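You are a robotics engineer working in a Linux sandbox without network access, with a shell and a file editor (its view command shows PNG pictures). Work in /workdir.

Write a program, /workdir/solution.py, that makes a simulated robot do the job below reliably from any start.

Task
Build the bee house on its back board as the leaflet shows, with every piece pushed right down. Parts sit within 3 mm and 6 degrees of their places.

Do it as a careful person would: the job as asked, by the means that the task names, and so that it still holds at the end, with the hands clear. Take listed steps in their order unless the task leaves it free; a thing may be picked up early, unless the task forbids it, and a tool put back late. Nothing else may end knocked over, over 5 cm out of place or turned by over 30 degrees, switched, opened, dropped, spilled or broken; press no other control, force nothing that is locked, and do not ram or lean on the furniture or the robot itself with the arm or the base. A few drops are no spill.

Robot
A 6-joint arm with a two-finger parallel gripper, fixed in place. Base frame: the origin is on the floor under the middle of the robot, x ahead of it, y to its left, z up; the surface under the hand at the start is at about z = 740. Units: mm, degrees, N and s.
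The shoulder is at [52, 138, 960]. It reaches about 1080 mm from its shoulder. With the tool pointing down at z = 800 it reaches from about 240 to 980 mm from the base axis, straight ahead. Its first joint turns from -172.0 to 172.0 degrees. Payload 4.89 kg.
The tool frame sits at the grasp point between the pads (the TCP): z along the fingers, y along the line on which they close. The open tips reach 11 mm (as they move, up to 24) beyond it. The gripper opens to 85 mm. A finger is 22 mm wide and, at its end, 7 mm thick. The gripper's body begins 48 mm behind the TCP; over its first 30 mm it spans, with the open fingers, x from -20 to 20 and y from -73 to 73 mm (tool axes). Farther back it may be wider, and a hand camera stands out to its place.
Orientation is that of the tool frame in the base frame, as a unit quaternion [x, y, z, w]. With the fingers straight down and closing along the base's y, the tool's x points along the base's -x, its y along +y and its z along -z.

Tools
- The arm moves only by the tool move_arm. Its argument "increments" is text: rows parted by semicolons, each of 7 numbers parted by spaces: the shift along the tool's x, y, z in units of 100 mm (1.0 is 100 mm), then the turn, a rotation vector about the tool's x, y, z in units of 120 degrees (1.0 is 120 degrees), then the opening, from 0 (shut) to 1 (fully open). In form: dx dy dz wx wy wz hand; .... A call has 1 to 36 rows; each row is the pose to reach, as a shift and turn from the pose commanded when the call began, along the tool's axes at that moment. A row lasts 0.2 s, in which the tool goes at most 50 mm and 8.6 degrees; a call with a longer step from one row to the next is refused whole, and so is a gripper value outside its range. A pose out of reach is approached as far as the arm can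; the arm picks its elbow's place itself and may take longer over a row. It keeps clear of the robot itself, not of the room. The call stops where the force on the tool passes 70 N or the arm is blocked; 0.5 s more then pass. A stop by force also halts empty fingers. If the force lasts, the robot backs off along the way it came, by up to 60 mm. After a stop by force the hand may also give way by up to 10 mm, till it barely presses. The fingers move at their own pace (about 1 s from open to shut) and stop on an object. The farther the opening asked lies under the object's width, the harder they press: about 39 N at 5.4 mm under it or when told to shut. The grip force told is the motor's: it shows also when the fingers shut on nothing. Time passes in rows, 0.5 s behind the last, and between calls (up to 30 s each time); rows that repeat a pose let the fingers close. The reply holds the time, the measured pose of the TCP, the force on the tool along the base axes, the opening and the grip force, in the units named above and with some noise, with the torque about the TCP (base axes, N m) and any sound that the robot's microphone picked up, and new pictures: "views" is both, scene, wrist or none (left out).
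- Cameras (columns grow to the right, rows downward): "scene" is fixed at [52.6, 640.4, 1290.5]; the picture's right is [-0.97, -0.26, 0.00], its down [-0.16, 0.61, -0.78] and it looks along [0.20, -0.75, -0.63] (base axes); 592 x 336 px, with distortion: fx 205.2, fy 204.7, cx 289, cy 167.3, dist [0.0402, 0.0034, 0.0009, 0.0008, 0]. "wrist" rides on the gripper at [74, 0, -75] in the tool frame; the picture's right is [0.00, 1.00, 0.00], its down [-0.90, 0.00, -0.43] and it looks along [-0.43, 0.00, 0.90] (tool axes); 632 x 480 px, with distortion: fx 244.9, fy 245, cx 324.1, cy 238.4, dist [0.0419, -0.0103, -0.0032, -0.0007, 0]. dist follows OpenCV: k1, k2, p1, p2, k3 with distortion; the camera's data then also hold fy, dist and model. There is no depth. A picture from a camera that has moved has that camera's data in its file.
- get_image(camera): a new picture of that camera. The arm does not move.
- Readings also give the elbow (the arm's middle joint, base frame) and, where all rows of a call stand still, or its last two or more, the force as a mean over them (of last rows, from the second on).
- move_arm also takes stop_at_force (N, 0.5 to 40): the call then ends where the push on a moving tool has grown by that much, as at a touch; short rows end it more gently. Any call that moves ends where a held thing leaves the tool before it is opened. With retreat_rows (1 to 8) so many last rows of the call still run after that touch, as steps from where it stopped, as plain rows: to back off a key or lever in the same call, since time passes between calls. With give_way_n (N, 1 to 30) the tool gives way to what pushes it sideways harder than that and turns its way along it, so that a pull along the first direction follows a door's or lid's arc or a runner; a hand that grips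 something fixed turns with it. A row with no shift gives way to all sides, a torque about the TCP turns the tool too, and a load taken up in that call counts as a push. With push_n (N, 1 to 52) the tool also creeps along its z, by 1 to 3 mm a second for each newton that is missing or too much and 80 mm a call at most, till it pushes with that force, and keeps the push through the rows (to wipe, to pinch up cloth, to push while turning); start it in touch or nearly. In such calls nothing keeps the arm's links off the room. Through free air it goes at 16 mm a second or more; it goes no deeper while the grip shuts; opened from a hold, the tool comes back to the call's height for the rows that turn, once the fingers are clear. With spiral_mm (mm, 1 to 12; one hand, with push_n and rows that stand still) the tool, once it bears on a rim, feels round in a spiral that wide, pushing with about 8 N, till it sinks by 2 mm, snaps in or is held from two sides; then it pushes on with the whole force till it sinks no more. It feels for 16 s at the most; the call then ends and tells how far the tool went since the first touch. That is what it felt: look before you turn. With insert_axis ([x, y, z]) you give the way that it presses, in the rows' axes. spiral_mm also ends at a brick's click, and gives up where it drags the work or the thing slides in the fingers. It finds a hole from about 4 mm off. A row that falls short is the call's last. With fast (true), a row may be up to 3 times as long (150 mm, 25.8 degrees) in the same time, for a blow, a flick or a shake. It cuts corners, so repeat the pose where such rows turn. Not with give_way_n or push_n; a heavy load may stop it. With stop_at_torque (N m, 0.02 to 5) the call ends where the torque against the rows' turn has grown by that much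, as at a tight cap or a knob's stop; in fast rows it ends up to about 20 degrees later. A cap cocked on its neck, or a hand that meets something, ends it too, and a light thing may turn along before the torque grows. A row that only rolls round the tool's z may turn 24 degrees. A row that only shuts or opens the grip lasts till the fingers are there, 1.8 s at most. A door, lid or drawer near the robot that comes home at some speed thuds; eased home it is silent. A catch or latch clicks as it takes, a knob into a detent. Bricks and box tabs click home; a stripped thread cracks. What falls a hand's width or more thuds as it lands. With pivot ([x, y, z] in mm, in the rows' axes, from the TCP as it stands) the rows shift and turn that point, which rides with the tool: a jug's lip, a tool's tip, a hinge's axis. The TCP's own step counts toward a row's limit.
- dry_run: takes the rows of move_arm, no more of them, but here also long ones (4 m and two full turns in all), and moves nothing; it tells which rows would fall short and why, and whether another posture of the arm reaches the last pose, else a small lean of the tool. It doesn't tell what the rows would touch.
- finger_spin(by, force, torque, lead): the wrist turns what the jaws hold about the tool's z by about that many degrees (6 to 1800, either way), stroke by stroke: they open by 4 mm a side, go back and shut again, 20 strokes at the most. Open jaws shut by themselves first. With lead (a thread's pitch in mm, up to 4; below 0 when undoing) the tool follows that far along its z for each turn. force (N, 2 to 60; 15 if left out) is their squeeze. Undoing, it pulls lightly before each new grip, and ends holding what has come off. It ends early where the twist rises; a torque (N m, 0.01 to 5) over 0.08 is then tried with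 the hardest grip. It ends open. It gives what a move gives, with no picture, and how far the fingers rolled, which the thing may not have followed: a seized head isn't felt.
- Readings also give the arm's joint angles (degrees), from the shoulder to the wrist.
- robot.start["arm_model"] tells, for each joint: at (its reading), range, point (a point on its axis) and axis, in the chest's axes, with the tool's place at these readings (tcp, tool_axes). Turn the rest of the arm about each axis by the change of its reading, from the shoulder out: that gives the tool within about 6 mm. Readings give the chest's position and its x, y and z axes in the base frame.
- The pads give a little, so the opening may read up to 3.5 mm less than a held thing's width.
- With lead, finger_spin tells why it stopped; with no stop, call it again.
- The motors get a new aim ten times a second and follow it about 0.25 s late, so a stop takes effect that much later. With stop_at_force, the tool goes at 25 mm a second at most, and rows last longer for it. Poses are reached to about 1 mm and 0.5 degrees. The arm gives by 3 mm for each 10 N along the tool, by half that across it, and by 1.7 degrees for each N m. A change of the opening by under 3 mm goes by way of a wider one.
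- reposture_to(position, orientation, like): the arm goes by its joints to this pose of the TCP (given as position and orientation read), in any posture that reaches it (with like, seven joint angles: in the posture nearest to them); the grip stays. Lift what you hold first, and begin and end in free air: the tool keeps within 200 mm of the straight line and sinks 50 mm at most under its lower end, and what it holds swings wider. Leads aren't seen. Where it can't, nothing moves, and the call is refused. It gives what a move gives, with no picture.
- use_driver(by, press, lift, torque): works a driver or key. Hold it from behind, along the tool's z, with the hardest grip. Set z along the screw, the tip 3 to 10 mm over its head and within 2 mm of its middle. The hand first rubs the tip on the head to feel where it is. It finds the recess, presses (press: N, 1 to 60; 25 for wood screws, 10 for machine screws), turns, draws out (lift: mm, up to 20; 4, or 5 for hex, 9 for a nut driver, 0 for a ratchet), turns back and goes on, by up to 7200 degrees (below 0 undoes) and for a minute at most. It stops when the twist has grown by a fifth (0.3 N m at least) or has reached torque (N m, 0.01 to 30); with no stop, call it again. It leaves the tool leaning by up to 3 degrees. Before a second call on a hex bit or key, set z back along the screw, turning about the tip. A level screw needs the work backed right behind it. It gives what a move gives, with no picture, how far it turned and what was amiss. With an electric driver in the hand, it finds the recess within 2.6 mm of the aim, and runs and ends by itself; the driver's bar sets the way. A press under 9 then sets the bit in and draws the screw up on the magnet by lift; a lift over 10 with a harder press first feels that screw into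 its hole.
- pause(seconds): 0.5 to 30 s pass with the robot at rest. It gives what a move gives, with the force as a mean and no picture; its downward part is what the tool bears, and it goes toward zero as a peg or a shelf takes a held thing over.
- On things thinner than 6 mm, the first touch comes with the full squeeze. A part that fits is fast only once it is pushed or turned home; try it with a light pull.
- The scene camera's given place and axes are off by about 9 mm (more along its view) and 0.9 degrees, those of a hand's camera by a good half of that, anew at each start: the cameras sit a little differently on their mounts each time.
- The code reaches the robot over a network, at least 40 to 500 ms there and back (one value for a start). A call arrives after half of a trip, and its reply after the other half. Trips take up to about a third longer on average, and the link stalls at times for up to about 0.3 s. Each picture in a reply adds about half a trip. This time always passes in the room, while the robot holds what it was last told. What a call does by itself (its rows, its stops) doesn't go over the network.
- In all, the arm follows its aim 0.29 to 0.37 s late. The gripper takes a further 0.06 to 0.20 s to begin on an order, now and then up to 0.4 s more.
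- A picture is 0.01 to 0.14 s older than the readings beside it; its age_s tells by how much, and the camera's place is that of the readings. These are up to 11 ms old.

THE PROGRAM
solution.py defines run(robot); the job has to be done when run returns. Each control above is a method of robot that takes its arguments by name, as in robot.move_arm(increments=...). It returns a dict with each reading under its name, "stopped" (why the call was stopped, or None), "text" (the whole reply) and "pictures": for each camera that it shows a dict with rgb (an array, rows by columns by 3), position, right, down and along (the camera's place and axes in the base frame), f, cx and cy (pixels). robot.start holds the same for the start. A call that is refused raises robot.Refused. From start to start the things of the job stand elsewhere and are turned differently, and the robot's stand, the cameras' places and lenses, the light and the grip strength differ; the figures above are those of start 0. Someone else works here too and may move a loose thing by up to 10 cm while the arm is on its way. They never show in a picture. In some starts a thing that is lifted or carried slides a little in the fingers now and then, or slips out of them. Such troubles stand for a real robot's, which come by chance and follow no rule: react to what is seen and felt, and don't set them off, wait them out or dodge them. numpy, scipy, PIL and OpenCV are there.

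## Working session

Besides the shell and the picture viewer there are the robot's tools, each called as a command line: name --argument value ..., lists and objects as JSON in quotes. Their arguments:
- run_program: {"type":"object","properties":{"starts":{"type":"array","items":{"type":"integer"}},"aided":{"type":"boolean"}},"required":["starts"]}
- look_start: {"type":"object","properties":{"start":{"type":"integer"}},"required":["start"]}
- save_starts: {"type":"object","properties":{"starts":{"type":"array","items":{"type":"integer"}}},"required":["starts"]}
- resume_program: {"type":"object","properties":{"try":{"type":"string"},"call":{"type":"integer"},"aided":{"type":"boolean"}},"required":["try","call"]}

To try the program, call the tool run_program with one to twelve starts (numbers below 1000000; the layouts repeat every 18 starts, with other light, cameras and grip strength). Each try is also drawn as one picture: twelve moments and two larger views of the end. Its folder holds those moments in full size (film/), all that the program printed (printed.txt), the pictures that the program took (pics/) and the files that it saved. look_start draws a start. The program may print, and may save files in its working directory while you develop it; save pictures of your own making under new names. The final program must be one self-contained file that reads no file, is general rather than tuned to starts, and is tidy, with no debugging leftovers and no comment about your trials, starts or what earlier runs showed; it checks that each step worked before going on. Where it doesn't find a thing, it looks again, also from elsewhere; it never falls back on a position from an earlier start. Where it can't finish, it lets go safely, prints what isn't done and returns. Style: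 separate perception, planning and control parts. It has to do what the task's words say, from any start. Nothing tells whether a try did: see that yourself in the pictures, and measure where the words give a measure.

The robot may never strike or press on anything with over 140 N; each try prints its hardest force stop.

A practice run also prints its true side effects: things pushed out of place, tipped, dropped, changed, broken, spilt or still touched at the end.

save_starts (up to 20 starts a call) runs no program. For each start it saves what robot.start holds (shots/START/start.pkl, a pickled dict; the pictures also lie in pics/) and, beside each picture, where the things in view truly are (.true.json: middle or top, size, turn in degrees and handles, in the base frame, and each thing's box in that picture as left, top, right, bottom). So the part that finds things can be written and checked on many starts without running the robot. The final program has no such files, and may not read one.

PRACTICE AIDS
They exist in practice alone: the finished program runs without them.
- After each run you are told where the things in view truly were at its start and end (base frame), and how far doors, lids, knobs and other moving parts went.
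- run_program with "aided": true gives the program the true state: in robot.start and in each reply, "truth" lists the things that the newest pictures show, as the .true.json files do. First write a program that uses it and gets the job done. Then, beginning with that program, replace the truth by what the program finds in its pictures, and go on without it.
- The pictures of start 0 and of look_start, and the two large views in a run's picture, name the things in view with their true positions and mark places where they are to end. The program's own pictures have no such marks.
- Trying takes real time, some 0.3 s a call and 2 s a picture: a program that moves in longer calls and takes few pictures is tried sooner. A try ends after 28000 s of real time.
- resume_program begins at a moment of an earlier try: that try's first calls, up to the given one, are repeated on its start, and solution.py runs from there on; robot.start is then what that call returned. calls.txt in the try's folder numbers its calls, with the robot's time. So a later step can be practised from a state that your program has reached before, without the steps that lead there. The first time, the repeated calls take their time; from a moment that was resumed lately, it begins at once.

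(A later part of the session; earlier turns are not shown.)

```bash
cd /workdir && cat src/20_vision.py
```

```text
# ======================================================================================
# Perception: pictures and edge fitting
# ======================================================================================

class Mount:
    """What has to be added to the wrist camera's given pose to get its true one."""

    def __init__(self):
        self.correction = np.eye(4)


class View:
    """One wrist picture with the poses of camera and tool."""

    def __init__(self, reply, tool, mount):
        picture = reply["pictures"]["wrist"]
        self.rgb = np.asarray(picture["rgb"])[:, :, :3]
        self.smooth = cv2.GaussianBlur(self.rgb.astype(np.float32), (0, 0), 0.6)
        axes = Rotation.from_matrix(np.c_[picture["right"], picture["down"], picture["along"]]).as_matrix()
        self.given = pose(axes, picture["position"])
        self.focus = np.array([picture["f"], picture.get("fy", picture["f"])])
        self.centre = np.array([picture["cx"], picture["cy"]])
        self.distortion = np.asarray(picture.get("dist", np.zeros(5)), float)
        self.tool, self.gap, self.mount = tool, reply["finger_gap"], mount
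        self.hand = [solid.moved(tool) for solid in hand_solids(self.gap)]

    @property
    def camera(self):
        return self.given @ self.mount.correction

    @property
    def eye(self):
        return self.camera[:3, 3]

    def pixels(self, local):
        """Pixels of points given in the camera's frame; far outside for what it cannot see."""
        depth = np.maximum(local[..., 2], 1e-3)
        x, y = local[..., 0] / depth, local[..., 1] / depth
        square = x * x + y * y
        k1, k2, p1, p2, k3 = self.distortion
        gain = 1 + square * (k1 + square * (k2 + square * k3))
        bent = np.stack([x * gain + 2 * p1 * x * y + p2 * (square + 2 * x * x),
                         y * gain + 2 * p2 * x * y + p1 * (square + 2 * y * y)], axis=-1)
        return np.where((square < 2.8)[..., None], bent * self.focus + self.centre, -1e4)

    def project(self, points):
        return self.pixels(apply(inverse(self.camera), points))

    def inside(self, pixels, border=6):
        rows, columns = self.rgb.shape[:2]
        return ((pixels >= border) & (pixels < (columns - border, rows - border))).all(axis=-1)

    def sees(self, points, solids=(), hand_margin=1.5):
        """Tells which points are in the picture and not behind the hand or one of the solids."""
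        seen = self.inside(self.project(points))
        if not seen.any():
            return seen
        eye, middle = self.eye, points.mean(axis=0)
        spread = np.linalg.norm(points - middle, axis=1).max()
        for group, margin in ((self.hand, hand_margin), (solids, -0.5)):
            for solid in group:
                along = np.clip(np.dot(solid.centre - middle, eye - middle) / np.sum((eye - middle) ** 2), 0, 1)
                if np.linalg.norm(middle + along * (eye - middle) - solid.centre) < solid.radius + spread + 3:
                    seen &= ~solid.hides(points, eye, margin)
        return seen

    def sample(self, image, pixels, method=cv2.INTER_LINEAR):
        pixels = np.asarray(pixels, np.float32)
        grid = pixels.reshape(-1, pixels.shape[-2], 2)
        values = cv2.remap(image, grid[..., 0], grid[..., 1], method, borderMode=cv2.BORDER_REPLICATE)
        return values.reshape(pixels.shape[:-1] + image.shape[2:])

    def edge_strength(self, pixels, normals, blur):
        """How clearly (0 to 1) the picture shows an edge at these pixels, across these normals."""
        right, down = (self.sample(slope, pixels) for slope in slopes_of(self, blur))
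        across = np.linalg.norm(right * normals[..., :1] + down * normals[..., 1:], axis=-1)
        along = np.linalg.norm(right * normals[..., 1:] - down * normals[..., :1], axis=-1)
        across = np.maximum(across - along, 0)
        return across / (across + 0.08)

    def find_edges(self, pixels, normals, kinds, reach):
        """Offsets along the normals to the nearest clear edge, and that edge's contrast."""
        steps = np.arange(-reach - 1.5, reach + 1.51, 0.5)
        line = pixels[:, None] + steps[None, :, None] * normals[:, None]
        aside = np.c_[-normals[:, 1], normals[:, 0]][:, None]
        profile = sum(self.sample(self.smooth, line + k * aside, cv2.INTER_CUBIC) for k in (-0.8, 0, 0.8)) / 3
        rough = kinds == ROUGH
        if rough.any():
            wide = sum(self.sample(self.smooth, line[rough] + k * aside[rough]) for k in range(-3, 4)) / 7
            blue = np.minimum.accumulate(wide[:, ::-1, 2:], axis=1)[:, ::-1]
            profile[rough] = np.maximum(blue, 0.45 * blue[:, -1:])
        change = profile[:, 2:] - profile[:, :-2]
        slope = np.linalg.norm(change, axis=2)
        before, here, after = slope[:, :-2], slope[:, 1:-1], slope[:, 2:]
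        contrast = here / (profile[:, 2:-2].mean(axis=2) + 25)
        is_peak = (here >= after) & (here > before) & ((kinds[:, None] == PLAIN) | (change[:, 1:-1].sum(axis=2) > 0))
        steps = steps[2:-2]
        merit = is_peak * contrast / (contrast + 0.12) * np.exp(-0.5 * (steps / (0.7 * reach)) ** 2)
        best = (np.arange(len(pixels)), merit.argmax(axis=1))
        bend = np.minimum(before[best] - 2 * here[best] + after[best], -1e-6)
        offsets = steps[best[1]] + np.clip(0.25 * (before[best] - after[best]) / bend, -0.5, 0.5)
        return offsets, np.where(merit[best] > 0, contrast[best], 0)


@functools.lru_cache(maxsize=8)
def slopes_of(view, blur):
    image = cv2.GaussianBlur(np.log(view.smooth + 25), (0, 0), blur)
    return [cv2.Sobel(image, cv2.CV_32F, *way, scale=blur / 8) for way in ((1, 0), (0, 1))]


def image_normals(view, points, tangents):
    """Pixels of edge points and the edges' normals there; those of a hole point out of it."""
    pixels = view.project(points)
    ahead = unit(view.project(points + 0.1 * tangents) - pixels)
    return pixels, np.stack([-ahead[..., 1], ahead[..., 0]], axis=-1)


def visible_edges(view, body, solids):
    """The edge points of a body that a view should show, in the base frame."""
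    points, tangents, weights, kinds = body.shape.edges(apply(inverse(body.frame), view.eye))
    tangents = np.where(((kinds == HOLE) & (points[:, 2] == 0))[:, None], -tangents, tangents)
    points, tangents = apply(body.frame, points), tangents @ body.frame[:3, :3].T
    sight = unit(points - view.eye)
    keep = view.sees(points, solids) & (np.abs((sight * tangents).sum(axis=1)) < 0.96)
    keep &= (kinds != HOLE) | (np.abs(sight @ body.frame[:3, 2]) > 0.3)
    return points[keep], tangents[keep], weights[keep], kinds[keep]


class Edges:
    """Where a view shows a body's edges, against where its pose says that they are."""

    LEAST_CONTRAST = 0.035

    def __init__(self, view, body, solids, reach, pivot=0.0):
        points, tangents, self.weights, kinds = visible_edges(view, body, solids)
        self.count = len(points)
        if not self.count:
            return
        pixels, normals = image_normals(view, points, tangents)
        self.offsets, contrast = view.find_edges(pixels, normals, kinds, reach)
        self.trust = self.weights * (contrast > self.LEAST_CONTRAST) * contrast / (contrast + 0.08)
        camera = view.camera
        local = apply(inverse(camera), points)
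        slack = 0.9 + (kinds == ROUGH) * 0.8 * view.focus[0] / local[:, 2]
        self.found = (contrast > self.LEAST_CONTRAST) & (np.abs(self.offsets) < slack)
        scaled = normals * view.focus
        pull = np.c_[scaled, -(scaled * local[:, :2]).sum(axis=1) / local[:, 2]] / local[:, 2:]
        push = pull @ camera[:3, :3].T
        # Pixels of offset for each mm and degree by which the body (about the pivot) or the camera moves.
        self.by_body = np.c_[push, np.radians(np.cross(points - pivot, push))]
        self.by_camera = -np.c_[pull, np.radians(np.cross(local, pull))]


def move_by(frame, pivot, change):
    """The pose after a shift (change[:3]) and a turn (change[3:]) about the pivot."""
    return shifted(about(pivot, turn(change[3:], 1)) @ frame, change[:3])


ON_TABLE = np.diag([30.0, 30, 0, 0, 0, 30])
ANY_POSE = 10 * np.eye(6)


def fit(views, bodies, others=(), freedom=ON_TABLE, reaches=(5, 3, 2, 2), calibrate=False):
    """Moves the bodies, all as one, till their edges match the views, and rates the match.

    The columns of freedom are the motions that they may make, each as large as is likely.
    With calibrate, the camera's mount and the height of the table are fitted as well.
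    Returns the share of their edges that the views show.
    """
    fixed = solids_of(other for other in others if other not in bodies)
    size = freedom.shape[1]
    shared_freedom = np.array([8.0, 8, 8, 1, 1, 1, 8]) * calibrate
    moved = np.zeros(size + 7)
    for reach in reaches:
        solids, pivot, rows = fixed + solids_of(bodies), bodies[0].middle, []
        for body in bodies:
            seen = [edges for edges in (Edges(view, body, solids, reach, pivot) for view in views) if edges.count]
            rows += [np.c_[edges.offsets, edges.trust, edges.by_body @ freedom,
                           np.c_[edges.by_camera, edges.by_body[:, 2]] * shared_freedom] for edges in seen]
            body.evidence = sum(edges.weights.sum() for edges in seen)
            body.quality = sum(edges.weights @ edges.found for edges in seen) / max(body.evidence, 12)
        if not rows:
            break
        rows = np.vstack(rows)
        offsets, trust, slopes = rows[:, 0], rows[:, 1], rows[:, 2:]
        step = np.zeros(len(moved))
        for scale in (reach / 2, reach / 3, reach / 4, reach / 5):
            weighted = slopes.T * 2 * trust / (1 + ((offsets - slopes @ step) / scale) ** 2)
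            step = np.linalg.solve(np.eye(len(moved)) + weighted @ slopes, weighted @ offsets - moved)
        moved += step
        common = step[size:] * shared_freedom
        for body in bodies:
            body.frame = move_by(body.frame, pivot, freedom @ step[:size] + (0, 0, common[6], 0, 0, 0))
        if calibrate:
            mount = views[0].mount
            mount.correction = mount.correction @ pose(turn(common[3:6], 1), common[:3])
    return sum(body.quality * body.evidence for body in bodies) / max(sum(body.evidence for body in bodies), 12)


def best_poses(views, shape, frames, others=(), blur=1.5):
    """Rates many poses of a shape at once, by the edges that the views show there."""
    frames = np.asarray(frames)
    solids = solids_of(others)
    sums, counts = np.zeros(len(frames)), np.zeros(len(frames))
    _, groups = np.unique(np.round(frames[:, :3, :3].reshape(-1, 9), 3), axis=0, return_inverse=True)
    for group in range(groups.max() + 1):
        members = np.flatnonzero(groups.ravel() == group)
        body = Body(shape, pose(frames[members[0], :3, :3], frames[members, :3, 3].mean(axis=0)))
        shifts = frames[members, :3, 3] - body.frame[:3, 3]
        for view in views:
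            points, tangents, weights, _ = visible_edges(view, body, solids + body.solids()[:4])
            if len(points):
                _, normals = image_normals(view, points, tangents)
                sums[members] += view.edge_strength(view.project(points + shifts[:, None]), normals, blur) @ weights
                counts[members] += weights.sum()
    return sums / np.maximum(counts, 12)


def calibrate_on_fingers(views):
    """A first estimate of the camera's place, from where the open fingers are in its pictures."""
    view = views[0]
    still = np.median([each.smooth.mean(axis=2) for each in views], axis=0).astype(np.float32)
    pads = Shape("finger pads", 0, 0, 0, 0)
    inner, outer = view.gap / 2, view.gap / 2 + 7.3
    for side in (-1, 1):
        corners = [(11, outer, -4), (11, outer, 7.3), (11, inner, 7.3), (7, inner, 10.5),
                   (-7, inner, 10.5), (-11, inner, 6), (-11, inner, -26)]
        for index in (0, 1, 3, 5):
            start, end = (np.array(corner) * (1, side, 1) for corner in corners[index:index + 2][::side])
            pads.add_line(start, end, 1.0, spacing=1.2 if index == 1 else 3)
    to_camera = inverse(view.given) @ view.tool
    points, tangents = apply(to_camera, pads.points), pads.tangents @ to_camera[:3, :3].T
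    best = np.zeros(3)
    for span, step, blur in ((np.array([16, 16, 32]), 2.0, 2.0), (np.full(3, 3), 0.5, 1.0)):
        shifts = best + np.stack(np.meshgrid(*(np.arange(-s, s + 0.01, step) for s in span)), -1).reshape(-1, 3)
        pixels = view.pixels(points - shifts[:, None])
        ahead = unit(view.pixels(points + 0.1 * tangents - shifts[:, None]) - pixels)
        across = blur * np.stack([-ahead[..., 1], ahead[..., 0]], axis=-1)
        image = np.log(cv2.GaussianBlur(still, (0, 0), blur) + 25)
        rise = view.sample(image, pixels + across) - view.sample(image, pixels - across)
        best = shifts[rise.mean(axis=1).argmax()]
    view.mount.correction = pose(None, best)
```

```bash
cd /workdir && cat src/30_find.py
```

```text
# ======================================================================================
# Perception: finding things
# ======================================================================================

GOOD_MATCH, SURE_MATCH = 0.62, 0.8


class Patch:
    """A part of the table as a grid, onto which views are mapped at a chosen height."""

    TILE = 6

    def __init__(self, low, high, step=1.25):
        self.low, self.step = np.array(low[:2], float), step
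        self.tiles = self.cells(np.ceil((np.array(high[:2]) - self.low) / (step * self.TILE)), self.TILE)
        self.grid = self.cells(np.array(self.tiles.shape[1::-1]) * self.TILE, 1)

    @classmethod
    def around(cls, middle, span, step=1.25):
        return cls(middle[:2] - span, middle[:2] + span, step)

    def coarser(self, step):
        return Patch(self.low, self.grid[-1, -1], step)

    def holds(self, point):
        return np.all((self.low < point[:2]) & (point[:2] < self.grid[-1, -1]))

    def cells(self, counts, size):
        axes = [low + self.step * (size * np.arange(count) + (size - 1) / 2) for low, count in zip(self.low, counts)]
        return np.stack(np.meshgrid(*axes), axis=-1)

    def maps(self, views, height):
        """For each view: the window that it covers, its colours there, and how well it sees each cell."""
        points = np.dstack([self.tiles, np.full(self.tiles.shape[:2], height)])
        for view in views:
            away = np.linalg.norm(points - view.eye, axis=2)
            steep = (view.eye[2] - height) / away
            seen = steep > 0.45
            if seen.any():
                seen[seen] = view.sees(points[seen], hand_margin=4)
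            seen = ndimage.binary_erosion(seen, border_value=1)
            if seen.any():
                tiles = ndimage.find_objects(seen.astype(int))[0]
                window = tuple(slice(s.start * self.TILE, s.stop * self.TILE) for s in tiles)
                worth, pixels = (cv2.resize(values.astype(np.float32), None, fx=self.TILE, fy=self.TILE)
                                 for values in ((seen * steep * (300 / away) ** 2)[tiles], view.project(points[tiles])))
                yield window, view.sample(view.smooth, pixels), worth

    def blend(self, views, height, rate):
        """The mean over the views of what rate makes of their colours, with its channels first."""
        sums = np.zeros_like(rate(np.zeros(self.grid.shape[:2] + (3,), np.float32)))
        weights = np.zeros(self.grid.shape[:2], np.float32)
        for window, colours, worth in self.maps(views, height):
            sums[(..., *window)] += worth * rate(colours)
            weights[window] += worth
        return sums / np.maximum(weights, 0.25)

    def peaks(self, image, least, apart):
        """Places of the image's peaks, the highest first."""
        is_peak = (image == ndimage.maximum_filter(image, int(apart / self.step) | 1)) & (image > least)
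        return self.grid[is_peak][np.argsort(-image[is_peak])]

    def read(self, image, places):
        cells = (np.asarray(places)[..., :2] - self.low) / self.step
        return ndimage.map_coordinates(image, [cells[..., 1], cells[..., 0]], order=1)


def spot_map(patch, views, height, radius, rim, gaps=0):
    """Rates each cell (0 to 1) as the middle of a dark spot with a lighter rim at this height."""
    def rate(colours):
        light = np.log(np.maximum(np.maximum(colours[..., 0], colours[..., 1]), colours[..., 2]) + 25)
        middle = cv2.GaussianBlur(light, (0, 0), 0.35 * radius / patch.step)
        around = [np.roll(light, np.round(offset).astype(int), (0, 1)) for offset in ring(rim / patch.step, 12)]
        around = np.sort(around, axis=0)[gaps] if gaps else np.min(around, axis=0)
        depth = np.maximum(around - middle, 0)
        return depth / (depth + 0.2)
    return patch.blend(views, height, rate)


def views_of(views, body, count=5):
    """The views that show most of a body, from nearest."""
    points = body.hull()[::3] + UP
    worth = np.array([view.sees(points).mean() / np.sum((view.eye - body.middle) ** 2) for view in views])
    return [views[index] for index in np.argsort(-worth)[:count] if worth[index] > 0]


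def separation(body, others):
    """Roughly the least distance from a body to the others, leaving pegs aside; negative where it cuts into one."""
    def outside_sockets(points, owner):
        sockets = np.reshape([hole for hole in owner.shape.holes if hole[2] > 9], (-1, 1, 3))
        away = np.linalg.norm(apply(inverse(owner.frame), points)[:, :2] - sockets[..., :2], axis=2)
        return points[(away > sockets[..., 2] + 1).all(axis=0)]

    def reach(first, second):
        points = first.hull()
        if first.shape is BACK:
            points = points[BACK.points[:, 2] <= BACK_THICKNESS]
        points = np.vstack([points, outside_sockets(0.35 * points + 0.65 * first.middle, first)])
        points = outside_sockets(points, second)
        return min(solid.distance(points).min(initial=np.inf) for solid in second.solids())

    near = [other for other in others if other is not body
            and np.linalg.norm(other.middle - body.middle) < body.shape.radius + other.shape.radius + 25]
    return min((min(reach(body, other), reach(other, body)) for other in near), default=np.inf)


def overlap(body, others):
    return separation(body, others) < -4.5


def dark_spots(shape):
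    """The marks by which a standing piece is found: their places, and what spot_map needs."""
    if shape is CONE:
        return np.zeros((1, 2)), (28, 15, 24, 4)
    holes = np.array(shape.holes)[:7]
    if shape in (BACK, BLOCK, RACK):
        return holes[:, :2], (shape.height, holes[0, 2], holes[0, 2] + 3.3)
    return holes[:, :2], (49.5 if shape in (TUBE, LOG) else 55, 4.5, 7)


def standing_guesses(patch, spots, shape, table):
    """Poses at which a piece might stand, the likeliest first."""
    marks, _ = dark_spots(shape)
    lifts = (0, RACK_FLOOR) if shape is TUBE else (0,)
    yaws = np.arange(0, shape.symmetry or 1, 3.0 if shape in (BACK, RIDGE, LOG) else 1.0)
    turns = np.array([turn(UP, yaw) for yaw in yaws])
    offsets = np.einsum("nij,kj->nki", turns[:, :2, :2], marks)
    guesses = []
    for peak in patch.peaks(spots, 0.12, 9)[:120]:
        origins = peak - offsets[:, 0]
        depths = patch.read(spots, origins[:, None] + offsets)
        merit = np.sort(depths, axis=1)[:, :max(1, len(marks) // 2)].mean(axis=1)
        if len(marks) == 1:
            chosen = range(len(yaws))
        else:
            chosen = np.flatnonzero((merit == ndimage.maximum_filter1d(merit, 9)) & (merit > 0.08))
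        if len(chosen):
            guesses += [(merit.max(), [pose(turns[k], (*origins[k], table + lift)) for k in chosen]) for lift in lifts]
    guesses.sort(key=lambda guess: -guess[0])
    return [frames for _, frames in guesses]


def find_standing(views, patch, table, wanted, known=(), least=GOOD_MATCH):
    """Finds up to wanted[shape] standing pieces of each shape that are not among the known."""
    found, maps = [], {}
    for shape in sorted(wanted, key=lambda shape: -shape.length):
        key = dark_spots(shape)[1]
        if key not in maps:
            maps[key] = spot_map(patch, views, table + key[0], *key[1:])
        others = list(known) + found
        matches, misses = [], 0
        for frames in standing_guesses(patch, maps[key], shape, table):
            sure = [body for body in matches if body.quality > least + 0.13]
            if misses >= (2 if len(sure) >= wanted[shape] else 14):
                break
            frames = [frame for frame in frames if shape is BACK or not overlap(Body(shape, frame), others + sure)]
            near = views_of(views, Body(shape, frames[0]), 3) if frames else []
            if len(near) < 2:
                continue
            body = Body(shape, frames[best_poses(near, shape, frames, others, blur=2.0).argmax()])
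            fit(views_of(views, body), [body], others, reaches=(8, 6, 4, 3) if shape is CONE else (4, 3, 2))
            misses += body.quality < least + 0.13
            if body.quality > least:
                matches.append(body)
        found += best_apart(matches, others, wanted[shape])
    return found


def best_apart(bodies, others, count):
    """The best matches that cut neither into each other nor into the others."""
    chosen = []
    for body in sorted(bodies, key=lambda body: (0.45 - body.quality) * np.sqrt(body.evidence)):
        if len(chosen) < count and not overlap(body, list(others) + chosen):
            chosen.append(body)
    return chosen


def tints(colours):
    """What is left of colours without their brightness."""
    return np.diff(np.log(colours + 8), axis=-1)


def tint_of(views, body, others):
    """The tint that the views show where a body is; None if it is hidden in them."""
    points, solids = 0.6 * body.hull() + 0.4 * body.middle, solids_of(others, body)
    seen = [colour for view in views
            for colour in view.sample(view.smooth, view.project(points))[view.sees(points, solids)]]
    return np.median(tints(np.array(seen)), axis=0) if seen else None


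class Outlines:
    """What views show over a patch, level by level and outside the known bodies, for matching things from above."""

    WAYS = 12

    def __init__(self, patch, views, table, known=(), tint=None):
        self.patch, self.views, self.table, self.solids, self.tint = patch, views, table, solids_of(known), tint
        self.rise, self.layers = 2.5 * patch.step, {}

    def make_layer(self, level):
        """For each cell of a level: how clearly it has an edge that runs in each of the ways, and then the tint."""
        def slopes(colours):
            light = cv2.GaussianBlur(np.log(colours + 25), (0, 0), 0.6)
            right, down = (cv2.Sobel(light, cv2.CV_32F, *way, scale=1 / 8) for way in ((1, 0), (0, 1)))
            return np.moveaxis(down - np.complex64(1j) * right, 2, 0)

        def likeness(colours):
            return np.exp(-np.sum((tints(colours) - self.tint) ** 2, axis=2) / 0.15 ** 2)

        patch, height = self.patch, self.table + level * self.rise
        doubled = (patch.blend(self.views, height, slopes) ** 2).sum(axis=0)
        edges = doubled / (np.abs(doubled) + 0.04 ** 2)
        edges -= 0.7 * ndimage.gaussian_filter(edges, 3)
        layer = [(edges * np.exp(-2j * np.pi * way / self.WAYS)).real for way in range(self.WAYS)]
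        layer.append(0 * layer[0] if self.tint is None else patch.blend(self.views, height, likeness))
        layer = np.array([(60 * channel).astype(np.int8) for channel in layer])
        points = np.dstack([patch.grid, np.full(patch.grid.shape[:2], height)])
        for solid in self.solids:
            near = np.abs(points - solid.centre).max(axis=2) < solid.radius
            near[near] = solid.distance(points[near]) < 1.5
            layer[:, near] = 0
        return layer

    @staticmethod
    def template(bodies):
        """Points on the edges that bodies show from above, then some inside; and the ways that those edges run."""
        eye, parts = np.array([3.0, 2.0, 5000.0]), []
        for body in bodies:
            points, tangents, weights, _ = body.shape.edges(apply(inverse(body.frame), eye))
            parts.append(np.c_[apply(body.frame, points), tangents @ body.frame[:3, :3].T, weights])
        edges = np.vstack(parts)
        edges = edges[(np.abs(edges[:, 5]) < 0.8) & (edges[:, 2] > edges[:, 2].min() + 3)]
        for solid in solids_of(bodies):
            edges = edges[~solid.hides(edges[:, :3], eye, -0.5)]
        shares, count = np.cumsum(edges[:, 6]), 50 if len(bodies) == 1 and bodies[0].shape in PIECES else 200
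        edges = edges[np.searchsorted(shares, np.linspace(0, shares[-1], count, endpoint=False))]
        points = np.vstack([edges[:, :3], edges[::2, :3] * (0.6, 0.6, 1)])
        return points, np.degrees(np.arctan2(edges[:, 4], edges[:, 3]))

    def guesses(self, bodies, highest=0):
        """Motions that may bring bodies, modelled on the origin, to where the views show them.

        They turn about the vertical and lift by up to highest. Each comes after its score, the best first.
        """
        step, (rows, columns) = self.patch.step, self.patch.grid.shape[:2]
        points, ways = self.template(bodies)
        own, lifts = np.round(points[:, 2] / self.rise).astype(int), np.arange(1 + round(highest / self.rise))
        levels = np.unique(own[:, None] + lifts)
        self.layers.update({level: self.make_layer(level) for level in levels if level not in self.layers})
        places = (points[:, 0] + 1j * points[:, 1]) / step
        margin, size = int(np.abs(places).max() + 2) * columns, len(lifts) * rows * columns
        stack = np.stack([self.layers[level] for level in levels], axis=1).reshape(self.WAYS + 1, -1)
        stack = np.pad(stack, ((0, 0), (margin, margin)))
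        best, best_yaw = np.zeros(size, np.int16), np.zeros(size, np.float32)
        for yaw in np.arange(0, 360, min(100 / np.abs(places).max(), 8)):
            cells = np.round(places * np.exp(1j * np.radians(yaw)))
            starts = margin + (np.searchsorted(levels, own) * rows + cells.imag) * columns + cells.real
            channels = np.round((ways + yaw) * self.WAYS / 180).astype(int) % self.WAYS
            score = np.zeros(size, np.int16)
            for start, channel in itertools.zip_longest(starts.astype(int), channels, fillvalue=self.WAYS):
                score += stack[channel, start:start + size]
            best_yaw[score > best] = yaw
            np.maximum(best, score, out=best)
        volume = best.reshape(len(lifts), rows, columns)
        peaks = np.flatnonzero((volume == ndimage.maximum_filter(volume, (3, 5, 5))) & (volume > 0))
        peaks = peaks[np.argsort(-best[peaks])[:20]]
        return [(best[peak], flat_pose(*self.patch.grid[row, column], self.table + lift * self.rise, best_yaw[peak]))
                for peak, lift, row, column in zip(peaks, *np.unravel_index(peaks, volume.shape))]


def find_fallen(views, patch, table, shape, tint, known, leaning):
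    """Matches for a piece that lies on the table, or else for one that leans or rests on other things."""
    outlines = Outlines(patch.coarser(max(2.0, leaning * shape.length / 40)), views, table, known, tint)
    guesses = [(score, motion @ rest) for rest in (leaning_poses(shape) if leaning else resting_poses(shape)[1:])
               for score, motion in outlines.guesses([Body(shape, rest)], leaning * HOUSE_HEIGHT)]
    bodies = (Body(shape, frame) for _, frame in sorted(guesses, key=lambda guess: -guess[0]))
    bodies = (body for body in bodies if -6.5 < separation(body, known) <= (25 if leaning else np.inf))
    matches = []
    for body in itertools.islice(bodies, 120 if leaning else 20):
        near = views_of(views, body, 6)
        if len(near) < 2:
            continue
        if shape in (LOG, CONE):
            frames = [about(body.middle, turn(UP, yaw)) @ body.frame @ pose(turn(UP, spin))
                      for yaw in (0, 180) for spin in range(0, shape.symmetry or 1, 10)]
            body.frame = frames[best_poses(near, shape, frames, known).argmax()]
        fit(near, [body], known, ANY_POSE if leaning else ON_TABLE, reaches=(6, 4, 3, 2, 2))
        seen = tint_of(near, body, known)
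        if seen is not None and body.evidence > 50 and body.hull()[:, 2].min() > table - 4:
            body.quality -= 0 if tint is None else 0.8 * max(np.linalg.norm(seen - tint) - 0.08, 0)
            matches.append(body)
    return [body for body in matches if body.quality > GOOD_MATCH]


def find_leaflet(views, back, table):
    """The leaflet, which leans somewhere behind the back board, or None."""
    lean = pose(turn((0, 1, 0), LEAFLET_LEAN) @ turn(UP, -90))
    leaflet = Body(LEAFLET, flat_pose(*(back.middle[:2] + (250, -100)), table) @ lean)
    near = views_of(views, leaflet, 6)
    for spans, steps, blur in (((180, 300, 4), (4, 8, 2), 3.0), ((6, 12, 2), (1.5, 2, 0.5), 1.5)):
        xs, ys, yaws = (np.arange(-span, span + 0.01, step) for span, step in zip(spans, steps))
        frames = np.repeat([leaflet.frame], len(xs) * len(ys), axis=0)
        frames[:, :2, 3] += list(itertools.product(xs, ys))
        frames = np.concatenate([np.dstack([pose(turn(UP, yaw)) @ frames[..., :3], frames[..., 3:]]) for yaw in yaws])
        scores = best_poses(near, LEAFLET, frames, blur=blur)
        leaflet.frame = frames[scores.argmax()]
    return leaflet if scores.max() > 0.1 else None
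```

```bash
cd /workdir && cat src/35_scene.py src/50_arm.py
```

```text
# ======================================================================================
# Perception: what is where
# ======================================================================================

NOMINAL_TABLE = 740.0
WORKPLACE = ((280, -720), (1120, 880))
HOUSE_MATCH = 0.45

# How a fitted piece differs from its place: sideways and upward, and in its turns about z and away from z.
Error = collections.namedtuple("Error", "aside high spin tilt")


class Scene:
    """All that is known about the things on the table."""

    def __init__(self):
        self.table = NOMINAL_TABLE
        self.back = None
        self.fitted = {}        # by step name, the pieces that are in the house
        self.loose = []
        self.fixtures = []      # the rack and the leaflet
        self.tints = {}         # by shape
        self.trodden = []       # places where things have stood, and where there is table therefore

    @property
    def house(self):
        return [self.back, *self.fitted.values()]

    @property
    def bodies(self):
        return self.house + self.loose + self.fixtures if self.back else []

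    @property
    def ceiling(self):
        """A height at which the hand and its load pass over everything but the leaflet."""
        return max([self.table + HOUSE_HEIGHT] + [body.hull()[:, 2].max() for body in self.loose]) + 20

    def carrier(self, step):
        return next(body for body in self.house if body.shape is step.carrier)

    def place(self, step):
        return self.carrier(step).frame @ step.place

    def error(self, step, piece=None):
        piece = piece or self.fitted[step.name]
        seen = Body(step.shape, inverse(self.place(step)) @ piece.frame)
        off, tilt = seen.middle - step.shape.height / 2 * UP, angle_between(seen.frame[:3, 2], UP)
        spin = wrap(yaw_of(seen.frame), step.shape.symmetry) if step.shape.symmetry else 0.0
        return Error(np.hypot(*off[:2]), off[2], abs(spin), abs(wrap(tilt, 180)) if step.shape in REVERSIBLE else tilt)

    def in_the_way(self, body, step):
        """Tells whether a loose piece rests on the house, leans over it, or stands where the step's piece goes."""
        points = apply(inverse(self.back.frame), body.hull()) * (1, 1, 0) + UP
        return BACK.solids[0].distance(points).min() < 0 or separation(body, [Body(step.shape, self.place(step))]) < 3

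    def missing(self, held=None):
        """How many pieces of each shape are not accounted for."""
        counts = collections.Counter(PIECES)
        counts.subtract(body.shape for body in self.bodies + [held] if body)
        return +counts

    def find_back_board(self, views):
        found = find_standing(views, Patch(*WORKPLACE), self.table, {BACK: 1}, least=0.2)
        self.back = found[0] if found else None
        return self.back

    def calibrate(self, views):
        """Fits the camera's mount and the table's height to views of the back board from all round."""
        for reach in (10, 6, 4):
            fit(views, [self.back], reaches=(reach, reach, 4, 3, 2, 2), calibrate=True)
        self.table = self.back.frame[2, 3]
        return self.back.quality > 0.72

    def find_all(self, views):
        found = find_standing(views, Patch(*WORKPLACE), self.table, {**PIECES, RACK: 1}, [self.back])
        self.loose = [body for body in found if body.shape is not RACK]
        self.fixtures = [body for body in found if body.shape is RACK]
        self.fixtures += filter(None, [find_leaflet(views, self.back, self.table)])
        self.trodden = [body.middle[:2] for body in found + [self.back]]
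        self.tints = {body.shape: tint_of(views_of(views, body), body, found) for body in self.loose}

    def shows(self, views, body, also=(), freedom=ON_TABLE, least=GOOD_MATCH, evidence=0):
        """Tells whether the views show a body about where it is known to be; if so, refines its pose."""
        trial = Body(body.shape, body.frame)
        fit(views, [trial], [other for other in self.bodies + list(also) if other is not body], freedom)
        body.evidence, body.quality = trial.evidence, trial.quality
        if trial.quality > least and trial.evidence > evidence:
            body.frame = trial.frame
        return trial.quality > least

    def gone(self, views, body):
        """Tells whether the views should show a body clearly, and don't."""
        solids = solids_of(self.bodies)
        edges = [each for each in (Edges(view, body, solids, 4) for view in views) if each.count]
        total = sum(each.weights.sum() for each in edges)
        near = sum(each.weights @ ((each.trust > 0) & (np.abs(each.offsets) < 2)) for each in edges)
        return total > 0.3 * body.shape.weights.sum() and near < 0.5 * total

    def match_house(self, views, motion, around, reaches=(5, 3, 2, 2)):
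        """A copy of the house, moved and then fitted to the views, and how well it matches them."""
        trial = [Body(body.shape, motion @ body.frame) for body in self.house]
        return trial, fit(views, trial, around, reaches=reaches)

    def move_house(self, trial):
        for body, found in zip(self.house, trial):
            body.frame = found.frame

    def follow_house(self, views, also=()):
        """Refines the pose of the house, and tells whether the views show it; None if it is not in them."""
        trial, quality = self.match_house(views, np.eye(4), self.loose + self.fixtures + list(also))
        if sum(body.evidence for body in trial) < 60:
            return None
        if quality > HOUSE_MATCH:
            self.move_house(trial)
        return bool(quality > HOUSE_MATCH)

    def find_house(self, views, patch, also=()):
        """Finds the house after it was moved, and tells whether it did."""
        around = [body for body in self.loose if not self.gone(views, body)] + list(also)
        home = flat_pose(0, -115, 0) @ inverse(self.back.frame)
        model = [Body(body.shape, home @ body.frame) for body in self.house]
        matches = [self.match_house(views, motion @ home, around, (6, 4, 3, 2))
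                   for _, motion in Outlines(patch, views, self.table).guesses(model)[:5]]
        trial, quality = max(matches, key=lambda match: match[1], default=(None, 0))
        if quality > HOUSE_MATCH:
            self.move_house(trial)
        return bool(quality > HOUSE_MATCH)

    def looks_right(self, views, step):
        """Tells whether the views show a fitted piece in its place."""
        if not (self.follow_house(views) and self.shows(views, self.fitted[step.name], least=0.45)):
            return False
        error = self.error(step)
        return error.aside < 3 and error.spin < 4

    def find_fitted(self, views, step):
        """Finds a piece at its place, however high or turned it sits there, and tells whether it did."""
        piece = self.fitted[step.name]
        others = [body for body in self.bodies if body is not piece]
        spins = range(0, piece.shape.symmetry, 6) if piece.shape in (LOG, RIDGE) else (0,)
        frames = [self.place(step) @ flat_pose(0, 0, lift, spin)
                  for lift in np.arange(0, step.entry + 2, 2) for spin in spins]
        piece.frame = frames[best_poses(views, piece.shape, frames, others).argmax()]
        return self.shows(views, piece, freedom=np.diag([3.0, 3, 3, 0.5, 0.5, 5]), least=0.45)

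    def update(self, views, patch, held=None):
        """Checks the things that the views show, and looks in the patch for those that are missing."""
        also = [held] if held else []
        if self.follow_house(views, also) is False:
            self.find_house(views, Patch.around(self.back.middle, 300, 2.0), also)
        for group in (self.loose, self.fixtures):
            for body in [body for body in group if body.shape is not LEAFLET and patch.holds(body.middle)]:
                if not self.shows(views_of(views, body), body, also) and body.evidence > 40:
                    group.remove(body)
        wanted = self.missing(held)
        wanted[RACK] = 1 - sum(body.shape is RACK for body in self.fixtures)
        for body in find_standing(views, patch, self.table, +wanted, self.bodies):
            (self.fixtures if body.shape is RACK else self.loose).append(body)

    def find_strays(self, views, patch, held=None, thorough=True):
        """Looks in the patch for missing pieces that lie on the table and, if thorough, on or against other things."""
        for shape, count in self.missing(held).items():
            matches = []
            for leaning in (False, True)[:1 + thorough]:
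                if sum(body.quality > SURE_MATCH for body in best_apart(matches, self.bodies, count)) < count:
                    matches += find_fallen(views, patch, self.table, shape, self.tints.get(shape), self.bodies, leaning)
            self.loose += best_apart(matches, self.bodies, count)
        self.adopt()

    def adopt(self):
        """Counts loose pieces that have fallen into a free place of theirs as fitted."""
        for piece, step in itertools.product(list(self.loose), STEPS):
            if (piece in self.loose and piece.shape is step.shape and step.name not in self.fitted
                    and any(body.shape is step.carrier for body in self.house)):
                error = self.error(step, piece)
                if error.aside < 3 and error.spin < 4 and error.tilt < 5 and error.high < 0.45 * step.entry:
                    self.loose.remove(piece)
                    self.fitted[step.name] = piece


def measure_hold(view, shape, hold):
    """The pose of a held piece in the tool's frame, refined from the expected one, or None if it is not seen so."""
    spin = np.array([1, 1.5, 1]) * {CONE: 0, TUBE: 1 - np.abs(hold[:3, 2])}.get(shape, 1)
    piece = Body(shape, view.tool @ hold)
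    quality = fit([view], [piece], freedom=np.kron(np.eye(2), view.tool[:3, :3]) @ np.diag([3, 1, 3, *spin]))
    return inverse(view.tool) @ piece.frame if quality > 0.4 else None


# ======================================================================================
# Control
# ======================================================================================

class Arm:
    """Moves the tool through poses of the base frame, and keeps the newest readings."""

    MOST_ROWS = 36

    def __init__(self, robot):
        self.robot, self.mount = robot, Mount()
        self.read(robot.start)
        self.aim, self.opening = self.tool, FULL_GAP        # what the robot was last told
        self.path = [self.tool]                             # the poses of the last call

    def read(self, reply):
        self.reply, self.gap = reply, reply["finger_gap"]
        self.tool = pose(Rotation.from_quat(reply["orientation"]).as_matrix(), reply["position"])

    def view(self):
        """The picture that came with the last move."""
        return View(self.reply, self.tool, self.mount)

    def look(self):
        """A new picture."""
        self.follow([self.aim], look=True)
        return self.view()

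    def just_before(self):
        """Where the tool was a second ago."""
        now = np.argmin([np.linalg.norm((frame - self.tool)[:3, 3]) for frame in self.path])
        return self.path[max(now - 4, 0)]

    def sync(self):
        """Takes the measured pose for the commanded one, so that the next move makes up for the difference."""
        self.aim = self.tool

    def follow(self, poses, look=False, **options):
        """Goes through the poses, and tells whether it came to the last one."""
        poses = list(poses) + poses[-1:] * look
        for first in range(0, len(poses), self.MOST_ROWS):
            part = poses[first:first + self.MOST_ROWS]
            self.path, steps = [self.aim] + part, [inverse(self.aim) @ frame for frame in part]
            rows = [(*step[:3, 3] / 100, *rotation_vector(step[:3, :3]) / 120, self.opening / FULL_GAP)
                    for step in steps]
            text = "; ".join(" ".join(f"{value:.5f}" for value in row) for row in rows)
            try:
                self.read(self.robot.move_arm(increments=text, views="wrist" if look else "none", **options))
            except self.robot.Refused:
                return False
            cut_short = bool(self.reply["stopped"]) or "out of reach" in self.reply["text"]
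            self.aim = self.tool if cut_short or "push_n" in options else part[-1]
            if cut_short:
                return False
        return True

    def feel(self, goals, force=6.0):
        """Goes slowly through the goals, and tells whether it got there without a touch."""
        poses = [self.aim]
        for goal in goals:
            poses += line(poses[-1], goal, 4.5, swing=2)
        return self.follow(poses[1:], stop_at_force=force)

    def feel_through(self, coarse, fine):
        """Feels through two sets of goals; with the second it makes up for its error in the first."""
        if not self.feel(coarse):
            return False
        self.sync()
        return self.feel(fine)

    def push_down(self, poses, force, **options):
        """Goes through the poses while pushing downward."""
        self.follow(poses, push_n=force, insert_axis=(self.aim[:3, :3].T @ -UP).round(4).tolist(), **options)

    def set_opening(self, opening):
        self.opening = float(np.clip(opening, 0, FULL_GAP))
        self.follow([self.aim])
```

```bash
cd /workdir && cat src/40_plan.py
```

```text
# ======================================================================================
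# Planning
# ======================================================================================

DOWN = np.diag([-1.0, 1.0, -1.0])       # the tool pointing down, with the camera on the robot's side
ARM_AXIS = np.array([60.0, 0.0, 960.0])  # the first joint's axis, at the height of the shoulder
ARM_OFFSET, ARM_LENGTH, WRIST_LINK, HAND_LENGTH = 134.4, 817.0, 100.0, 242.0
MOST_LEAN = 60.0
ROOMY = 4.0                             # a clearance that needs no improving


def arm_bearing(position, approach):
    """The first joint's angle for a tool at this position whose z is approach."""
    wrist = position - HAND_LENGTH * approach - ARM_AXIS
    return np.degrees(np.arctan2(wrist[1], wrist[0]) - np.arcsin(min(ARM_OFFSET / np.hypot(*wrist[:2]), 1)))


def arm_posture(tool):
    """How far the arm is stretched (mm), and the last joint's angle."""
    across = turn(UP, arm_bearing(tool[:3, 3], tool[:3, 2]))[:, 1]
    link = unit(np.cross(across, tool[:3, 2]))
    forearm_end = tool[:3, 3] - HAND_LENGTH * tool[:3, 2] + WRIST_LINK * link - ARM_AXIS - ARM_OFFSET * across
    return np.linalg.norm(forearm_end), np.degrees(np.arctan2(-link @ tool[:3, 1], link @ tool[:3, 0]))


def reachable(tool, margin=8.0):
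    stretch, roll = arm_posture(tool)
    return 150 < stretch < ARM_LENGTH - margin and abs(roll) < 165


def lean_of(tool):
    return angle_between(tool[:3, 2], -UP)


def tool_pose(position, yaw=0.0, lean=(0, 0, 0)):
    """The tool pointing down, turned by yaw and then leant by a rotation vector."""
    return pose(turn(lean, 1) @ turn(UP, yaw) @ DOWN, position)


def line(start, goal, stride, swing=7.5):
    """Evenly spaced poses from start to goal, rolling the way that the last joint allows."""
    def settings(tool):
        lean = unit(np.cross(-UP, tool[:3, 2])) * lean_of(tool)
        yaw = yaw_of(turn(lean, -1) @ tool[:3, :3] @ DOWN)
        return np.r_[tool[:3, 3], lean, wrap(arm_bearing(tool[:3, 3], tool[:3, 2]) - yaw)]

    def between(share):
        now = first + share * (last - first)
        return tool_pose(now[:3], arm_bearing(now[:3], turn(now[3:6], 1) @ -UP) - now[6], now[3:6])

    first, last = settings(start), settings(goal)
    for count in itertools.count(max(1, int(np.ceil(np.linalg.norm((last - first)[:3]) / stride)))):
        poses = [between(share) for share in np.linspace(0, 1, count + 1)]
        if all(np.linalg.norm(rotation_vector(a[:3, :3].T @ b[:3, :3])) < swing for a, b in zip(poses, poses[1:])):
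            return poses[1:]


def clearance(points, solids, table, enough=ROOMY):
    """The least distance, up to enough, from the points to the solids and the table."""
    least = min(enough, points[:, 2].min() - table)
    low, high = points.min(axis=0), points.max(axis=0)
    for solid in solids:
        if np.linalg.norm(solid.centre - np.clip(solid.centre, low, high)) < solid.radius + least:
            near = points[np.abs(points - solid.centre).max(axis=1) < solid.radius + enough]
            least = min(least, solid.distance(near).min(initial=enough))
    return least


def hand_clearance(tool, gap, solids, table, enough=ROOMY):
    return clearance(apply(tool, hand_points(round(gap))), solids, table, enough)


def raised(tool, load, height):
    """The tool's pose, raised till no point of the hand or the load (tool frame) is under the height."""
    lowest = apply(tool, np.vstack([hand_points(0)[::7], load]))[:, 2].min()
    return shifted(tool, max(height - lowest, 0) * UP)


def route(start, goal, load, scene, stride):
    """Poses that lead from start to goal over everything on the table and round the leaflet."""
    def eased(poses):
        return poses[:-1] + line(([start] + poses)[-2], poses[-1], 14)

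    ceiling = scene.ceiling
    tall = solids_of(body for body in scene.fixtures if body.shape is LEAFLET)
    points = np.vstack([hand_points(FULL_GAP)[::3], load])
    first, last = raised(start, load, ceiling), raised(goal, load, ceiling)
    for back in range(0, 301, 50):
        corners = [first, *(shifted(end, (-back, 0, 0)) for end in (first, last) if back), last]
        across = [raised(tool, load, ceiling) for a, b in zip(corners, corners[1:]) for tool in line(a, b, stride)]
        room = [clearance(apply(tool, points), tall, -np.inf, 20) for tool in [first, last] + across]
        if min(room) >= min(room[:2]) - 1:
            break
    rise = line(start, first, 12) + [first] if first[2, 3] > start[2, 3] + 5 else []
    return eased(rise + across) + (line(last, goal, 12) if last[2, 3] > goal[2, 3] else [])


def viewpoint(target, distance, scene, load, yaw=0.0, pitch=0.0):
    """A pose in reach, pitched further forward if need be, from which the camera sees the target."""
    outward = turn(UP, arm_bearing(target, -UP))
    sight = np.array([76.0, 0, -80]) + distance * unit(np.array([-0.22, 0, 1]))
    tall = solids_of(body for body in scene.fixtures if body.shape is LEAFLET)
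    for more in range(0, 51, 5):
        axes = turn(outward[:, 1], -more) @ turn(UP, yaw) @ turn((0, 1, 0), -pitch) @ DOWN
        tool = raised(pose(axes, target - axes @ sight), load, scene.ceiling)
        if reachable(tool) and hand_clearance(tool, FULL_GAP, tall, scene.table, 15) >= 15:
            return tool
    return None


# A grasp: the tool's pose in the piece's frame before and after the fingers close, and the width between them.
Grasp = collections.namedtuple("Grasp", "take hold width cost")
# A release: the pose that the piece goes to, how far over it the fingers let go, and their opening there.
Release = collections.namedtuple("Release", "goal short gap cost")
Transfer = collections.namedtuple("Transfer", "piece grasp gap release cost")
# A drag: the tool's pose in the piece's frame, with the shut fingers on its top, and the shift to be made.
Drag = collections.namedtuple("Drag", "piece touch shift cost")


def closing_lines(piece):
    """The directions, level enough, along which the fingers can close on a piece, with its width there."""
    shape, axes = piece.shape, piece.frame[:3, :3].T
    if shape in ROUND and abs(axes[2, 2]) > 0.9:
        lines = [(turn(axes[2], yaw) @ axes[0], shape.width) for yaw in range(0, 180, 15)]
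    elif shape in ROUND:
        lines = [(unit(np.cross(axes[2], UP)), shape.width), (axes[2], shape.height)][:1 if shape is CONE else 2]
    else:
        lines = zip(axes, (shape.length, shape.width, shape.height))
    return [(sign * axis, width) for axis, width in lines for sign in (1, -1) if abs(axis[2]) < 0.72 and width < 65]


def grasps_on(piece, leans=(0,), tips=(0,)):
    """Grasps from above, the best first.

    Leans are the hand's turns about the line of closing. Tips are its turns across that line, which
    the piece follows as the fingers close.
    """
    shape, axes, to_piece, grasps = piece.shape, piece.frame[:3, :3].T, inverse(piece.frame), []
    for closing, width in closing_lines(piece):
        # Across the line of closing, the piece's own axes: the one nearer to level, and the one nearer to up.
        endwise = abs(axes[2] @ closing) > 0.5
        first = axes[2] if not endwise else unit(np.cross(closing, UP)) if shape in ROUND else axes[0]
        level, up = sorted((first, np.cross(first, closing)), key=lambda axis: abs(axis[2]))
        up = up * np.sign(up[2])
        long, tall = np.ptp(piece.hull() @ np.c_[level, up], axis=0) / 2
        if shape is CONE:
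            spots = [(apply(piece.frame, shape.ball[0]) + rise * up, 0.1 * abs(rise)) for rise in (0, 3)]
        else:
            depths = (15, 10, 6) if tall > 20 else (tall - 2, tall - 5, tall - 8)
            reach = max(long - 10, 0) * (shape not in ROUND or abs(axes[2] @ level) > 0.9)
            shifts = [(shift, 0.02 * abs(shift) + (shift / 40) ** 2)
                      for shift in np.linspace(-reach, reach, 2 * int(np.ceil(reach / 9)) + 1)]
            shifts += [(side * (reach + 5), shifts[0][1] + 3) for side in (-1, 1)]
            spots = [(piece.middle + shift * level + (tall - depth) * up, cost + 0.1 * (depths[0] - depth))
                     for shift, cost in shifts for depth in depths]
        for lean, tip, (spot, cost) in itertools.product(leans, tips, spots):
            approach = turn(closing, lean) @ -up
            hold = pose(np.c_[np.cross(closing, approach), closing, approach],
                        spot - (finger_tip(width) - 8) * approach)
            grasps.append(Grasp(to_piece @ about(spot, turn(level, tip)) @ hold, to_piece @ hold, width,
                                cost + 0.05 * abs(lean)))
    return sorted(grasps, key=lambda grasp: grasp.cost)


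def awkwardness(tool):
    """A small cost that keeps the camera on the robot's side of the hand."""
    return 0.6 * (1 + tool[..., 0, 0])


def best_opening(tool, width, spares, solids, table, wanted):
    """Of the spare openings (each with its cost), the best for the hand at this pose: its cost and gap."""
    if lean_of(tool) > MOST_LEAN or not (reachable(tool) and reachable(shifted(tool, 85 * UP), 2)):
        return np.inf, None
    if hand_clearance(tool, width, (), table) < 1:
        return np.inf, None
    options = []
    for spare, cost in spares:
        gap = min(width + spare, FULL_GAP)
        room = hand_clearance(tool, gap, solids, table, wanted)
        options.append((cost + 0.5 * (wanted - room) ** 2 if room > 0.5 else np.inf, gap))
        if room >= wanted:
            break
    return min(options)


class Destination:
    """The poses at one of which a piece is to be let go. On pegs it may be let go a little short."""

    def __init__(self, goals, solids, table, most_lean, shorts=(0,)):
        self.goals, self.solids, self.table = np.array(goals), solids, table
        self.most_lean, self.shorts, self.openings = most_lean, shorts, {}

    @classmethod
    def in_house(cls, step, piece, scene, most_lean):
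        goals = [scene.place(step) @ twin for twin in twins(step.shape)]
        return cls(goals, solids_of(scene.bodies, piece), scene.table, most_lean,
                   (0, 0.35 * step.entry, 0.65 * step.entry))

    @classmethod
    def on_table(cls, spot, piece, scene, turns):
        """Poses at a spot from which the piece stands after so many turns in the hand."""
        shape, solids = piece.shape, solids_of(scene.bodies, piece)
        rests = [rest @ twin for rest in resting_poses(shape) if turns_needed(shape, rest) == turns
                 for twin in twins(shape) if shape not in ROUND or twin[0, 0] > 0.99]
        if shape in ROUND:      # it keeps the same side up, however it has rolled
            rests = [rest @ pose(turn(UP, yaw_of(rest[2:0:-1].T) - yaw_of(piece.frame[2:0:-1].T))) for rest in rests]
        goals = [flat_pose(*spot, yaw) @ rest for rest in rests for yaw in range(0, 360, 30)]
        if turns:               # the next turn is easiest across the arm
            outward = unit(spot - ARM_AXIS)
            goals = [goal for goal in goals if abs(goal[:2, 2 if turns == 1 else 0] @ outward[:2]) < 0.5]
        goals = [goal for goal in goals if clearance(Body(shape, goal).hull(), solids, -np.inf, 15) >= 15]
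        return cls(np.reshape(goals, (-1, 4, 4)), solids, scene.table, MOST_LEAN)

    def costs(self, hold):
        puts = self.goals @ hold
        upright = (-puts[:, 2, 2] > np.cos(np.radians(self.most_lean))) & (np.abs(puts[:, 2, 1]) < 0.15)
        return np.where(upright, awkwardness(puts), np.inf)

    def release(self, hold, width, limit=np.inf):
        """The best release, of those that cost less than the limit, for a tool at this pose in the piece's frame."""
        best, costs = None, self.costs(hold)
        for short, index in itertools.product(self.shorts, np.argsort(costs)[:24]):
            cost = costs[index] + 0.08 * short
            if cost < limit:
                tool = shifted(self.goals[index] @ hold, short * UP)
                key = np.round(tool + 0.0123, 1).tobytes()
                if key not in self.openings:
                    self.openings[key] = best_opening(tool, width, ((10, 0), (6, 0.3), (3.5, 0.8)),
                                                      self.solids, self.table, 2.5)
                more, gap = self.openings[key]
                if cost + more < limit:
                    limit = cost + more
                    best = Release(self.goals[index], short, gap, limit)
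        return best


def plan_transfer(piece, grasps, destinations, scene):
    """The best way to take a piece and to let it go at the first of the destinations that allows it, or None."""
    solids, spares = solids_of(scene.bodies), ((24, 0), (16, 0.2), (36, 0.4), (11, 0.8), (7, 2))
    best, least, openings = None, np.inf, {}
    for destination in destinations:
        for index, grasp in enumerate(grasps):
            take = piece.frame @ grasp.take
            cost = grasp.cost + awkwardness(take)
            if cost + destination.costs(grasp.hold).min(initial=np.inf) < least - 0.1:
                if index not in openings:
                    openings[index] = best_opening(take, grasp.width, spares, solids, scene.table, ROOMY)
                more, gap = openings[index]
                release = cost + more < least and destination.release(grasp.hold, grasp.width, least - cost - more)
                if release:
                    least = cost + more + release.cost
                    best = Transfer(piece, grasp, gap, release, least)
        if best:
            break
    return best


def cheapest(plans):
    """The first of the plans that leaves little to wish for, or else the best; None if there is none."""
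    best = None
    for plan in filter(None, plans):
        best = plan if best is None or plan.cost < best.cost else best
        if best.cost < 0.7:
            break
    return best


def free_spots(piece, scene, avoid):
    """Roomy places on the table, well within reach, the best for the piece first."""
    outline = cv2.convexHull(np.array(scene.trodden, np.float32))[:, 0].astype(float)
    spots = np.mgrid[300:900:25, -700:900:25, 0:1].reshape(3, -1).T + 0.0
    stretch = np.linalg.norm(spots[:, :2] - ARM_AXIS[:2], axis=1)
    spots = spots[(stretch > 380) & (stretch < 780) & (Solid.prism(outline, -99, 99).distance(spots) < -10)]
    spots[:, 2] = scene.table
    room = np.min([np.linalg.norm(spots[:, :2] - spot[:2], axis=1) for spot in avoid]
                  + [solid.distance(np.c_[spots[:, :2], np.full(len(spots), min(solid.centre[2], scene.table + 30))])
                     for solid in solids_of(scene.bodies, piece)], axis=0)
    costs = np.linalg.norm(spots - piece.middle, axis=1) + 8 * np.maximum(piece.shape.length / 2 + 60 - room, 0)
    return spots[np.argsort(costs)[:24:4]]


def plan_fitting(piece, step, scene, leans=(0,)):
    """The best way to put a piece straight into the house, or None."""
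    if turns_needed(piece.shape, piece.frame):
        return None
    destination = Destination.in_house(step, piece, scene, max(leans) + 4)
    return plan_transfer(piece, grasps_on(piece, leans), [destination], scene)


def plan_staging(piece, scene, avoid):
    """The best way to set a piece down in the open, as near to standing as can be, or None."""
    spots = free_spots(piece, scene, avoid + [piece.middle])[:3]
    destinations = [Destination.on_table(spot, piece, scene, turns)
                    for turns in range(turns_needed(piece.shape, piece.frame) + 1) for spot in spots]
    far = np.linalg.norm((piece.middle - ARM_AXIS)[:2]) > 850
    for tip in range(0, 46 if far else 1, 9):
        grasps = grasps_on(piece, (*range(-50, 51, 10), -45, 45), {-tip, tip})
        grasps = [grasp for grasp in grasps if reachable(piece.frame @ grasp.take)]
        plan = plan_transfer(piece, grasps, destinations, scene)
        if plan:
            return plan
    return None


def plan_rearranging(pieces, scene, avoid):
    """A move of one of the pieces, or else of a close neighbour, that makes it easier to take; or None."""
    points, avoid = np.vstack([piece.hull() for piece in pieces]), avoid + [piece.middle for piece in pieces]
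    room = {body: clearance(points, body.solids(), -np.inf, 30) for body in scene.loose if body not in pieces}
    neighbours = sorted((body for body in room if room[body] < 30), key=room.get)
    return next(filter(None, (plan_staging(piece, scene, avoid) for piece in pieces + neighbours)), None)


def plan_drag(piece, scene):
    """The best way to pull a piece that cannot be grasped towards the open, or None."""
    others = [body for body in scene.bodies if body is not piece]
    solids, points = solids_of(others), piece.hull()
    column = piece.middle + np.arange(80, -1, -1.0)[:, None] * UP
    top = column[np.argmax(np.min([solid.distance(column) for solid in piece.solids()], axis=0) <= 0)]
    outward = turn(UP, arm_bearing(top, -UP))
    tools = [pose(turn(outward[:, 1], -lean) @ turn(UP, yaw) @ DOWN, top) @ pose(None, -finger_tip(0) * UP)
             for lean in (0, 15, 30, 45) for yaw in (0, 45, -45, 90, -90)]
    cramped, drags = min(separation(piece, others), 1) - 1.5, []
    for way, length in itertools.product(np.c_[ring(1, 24), np.zeros(24)], (70, 40)):
        shifts = [share * length * way for share in (0, 0.2, 0.5, 1)]
        if all(separation(Body(piece.shape, shifted(piece.frame, shift)), others) > cramped for shift in shifts):
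            room = np.min([solid.distance(points + shifts[-1]) for solid in solids], axis=0).clip(0, 30).mean()
            toppling = max(1.5 - np.ptp(points @ way) / np.ptp(points[:, 2]), 0)
            drags.append((15 * toppling - room + 2 * way @ outward[:, 0], shifts))
    for cost, shifts in sorted(drags, key=lambda drag: drag[0]):
        for tool in tools:
            if all(reachable(shifted(tool, shift)) and hand_clearance(shifted(tool, shift), 0, solids, scene.table) > 1
                   for shift in shifts + [60 * UP]):
                return Drag(piece, inverse(piece.frame) @ tool, shifts[-1], cost)
    return None
```

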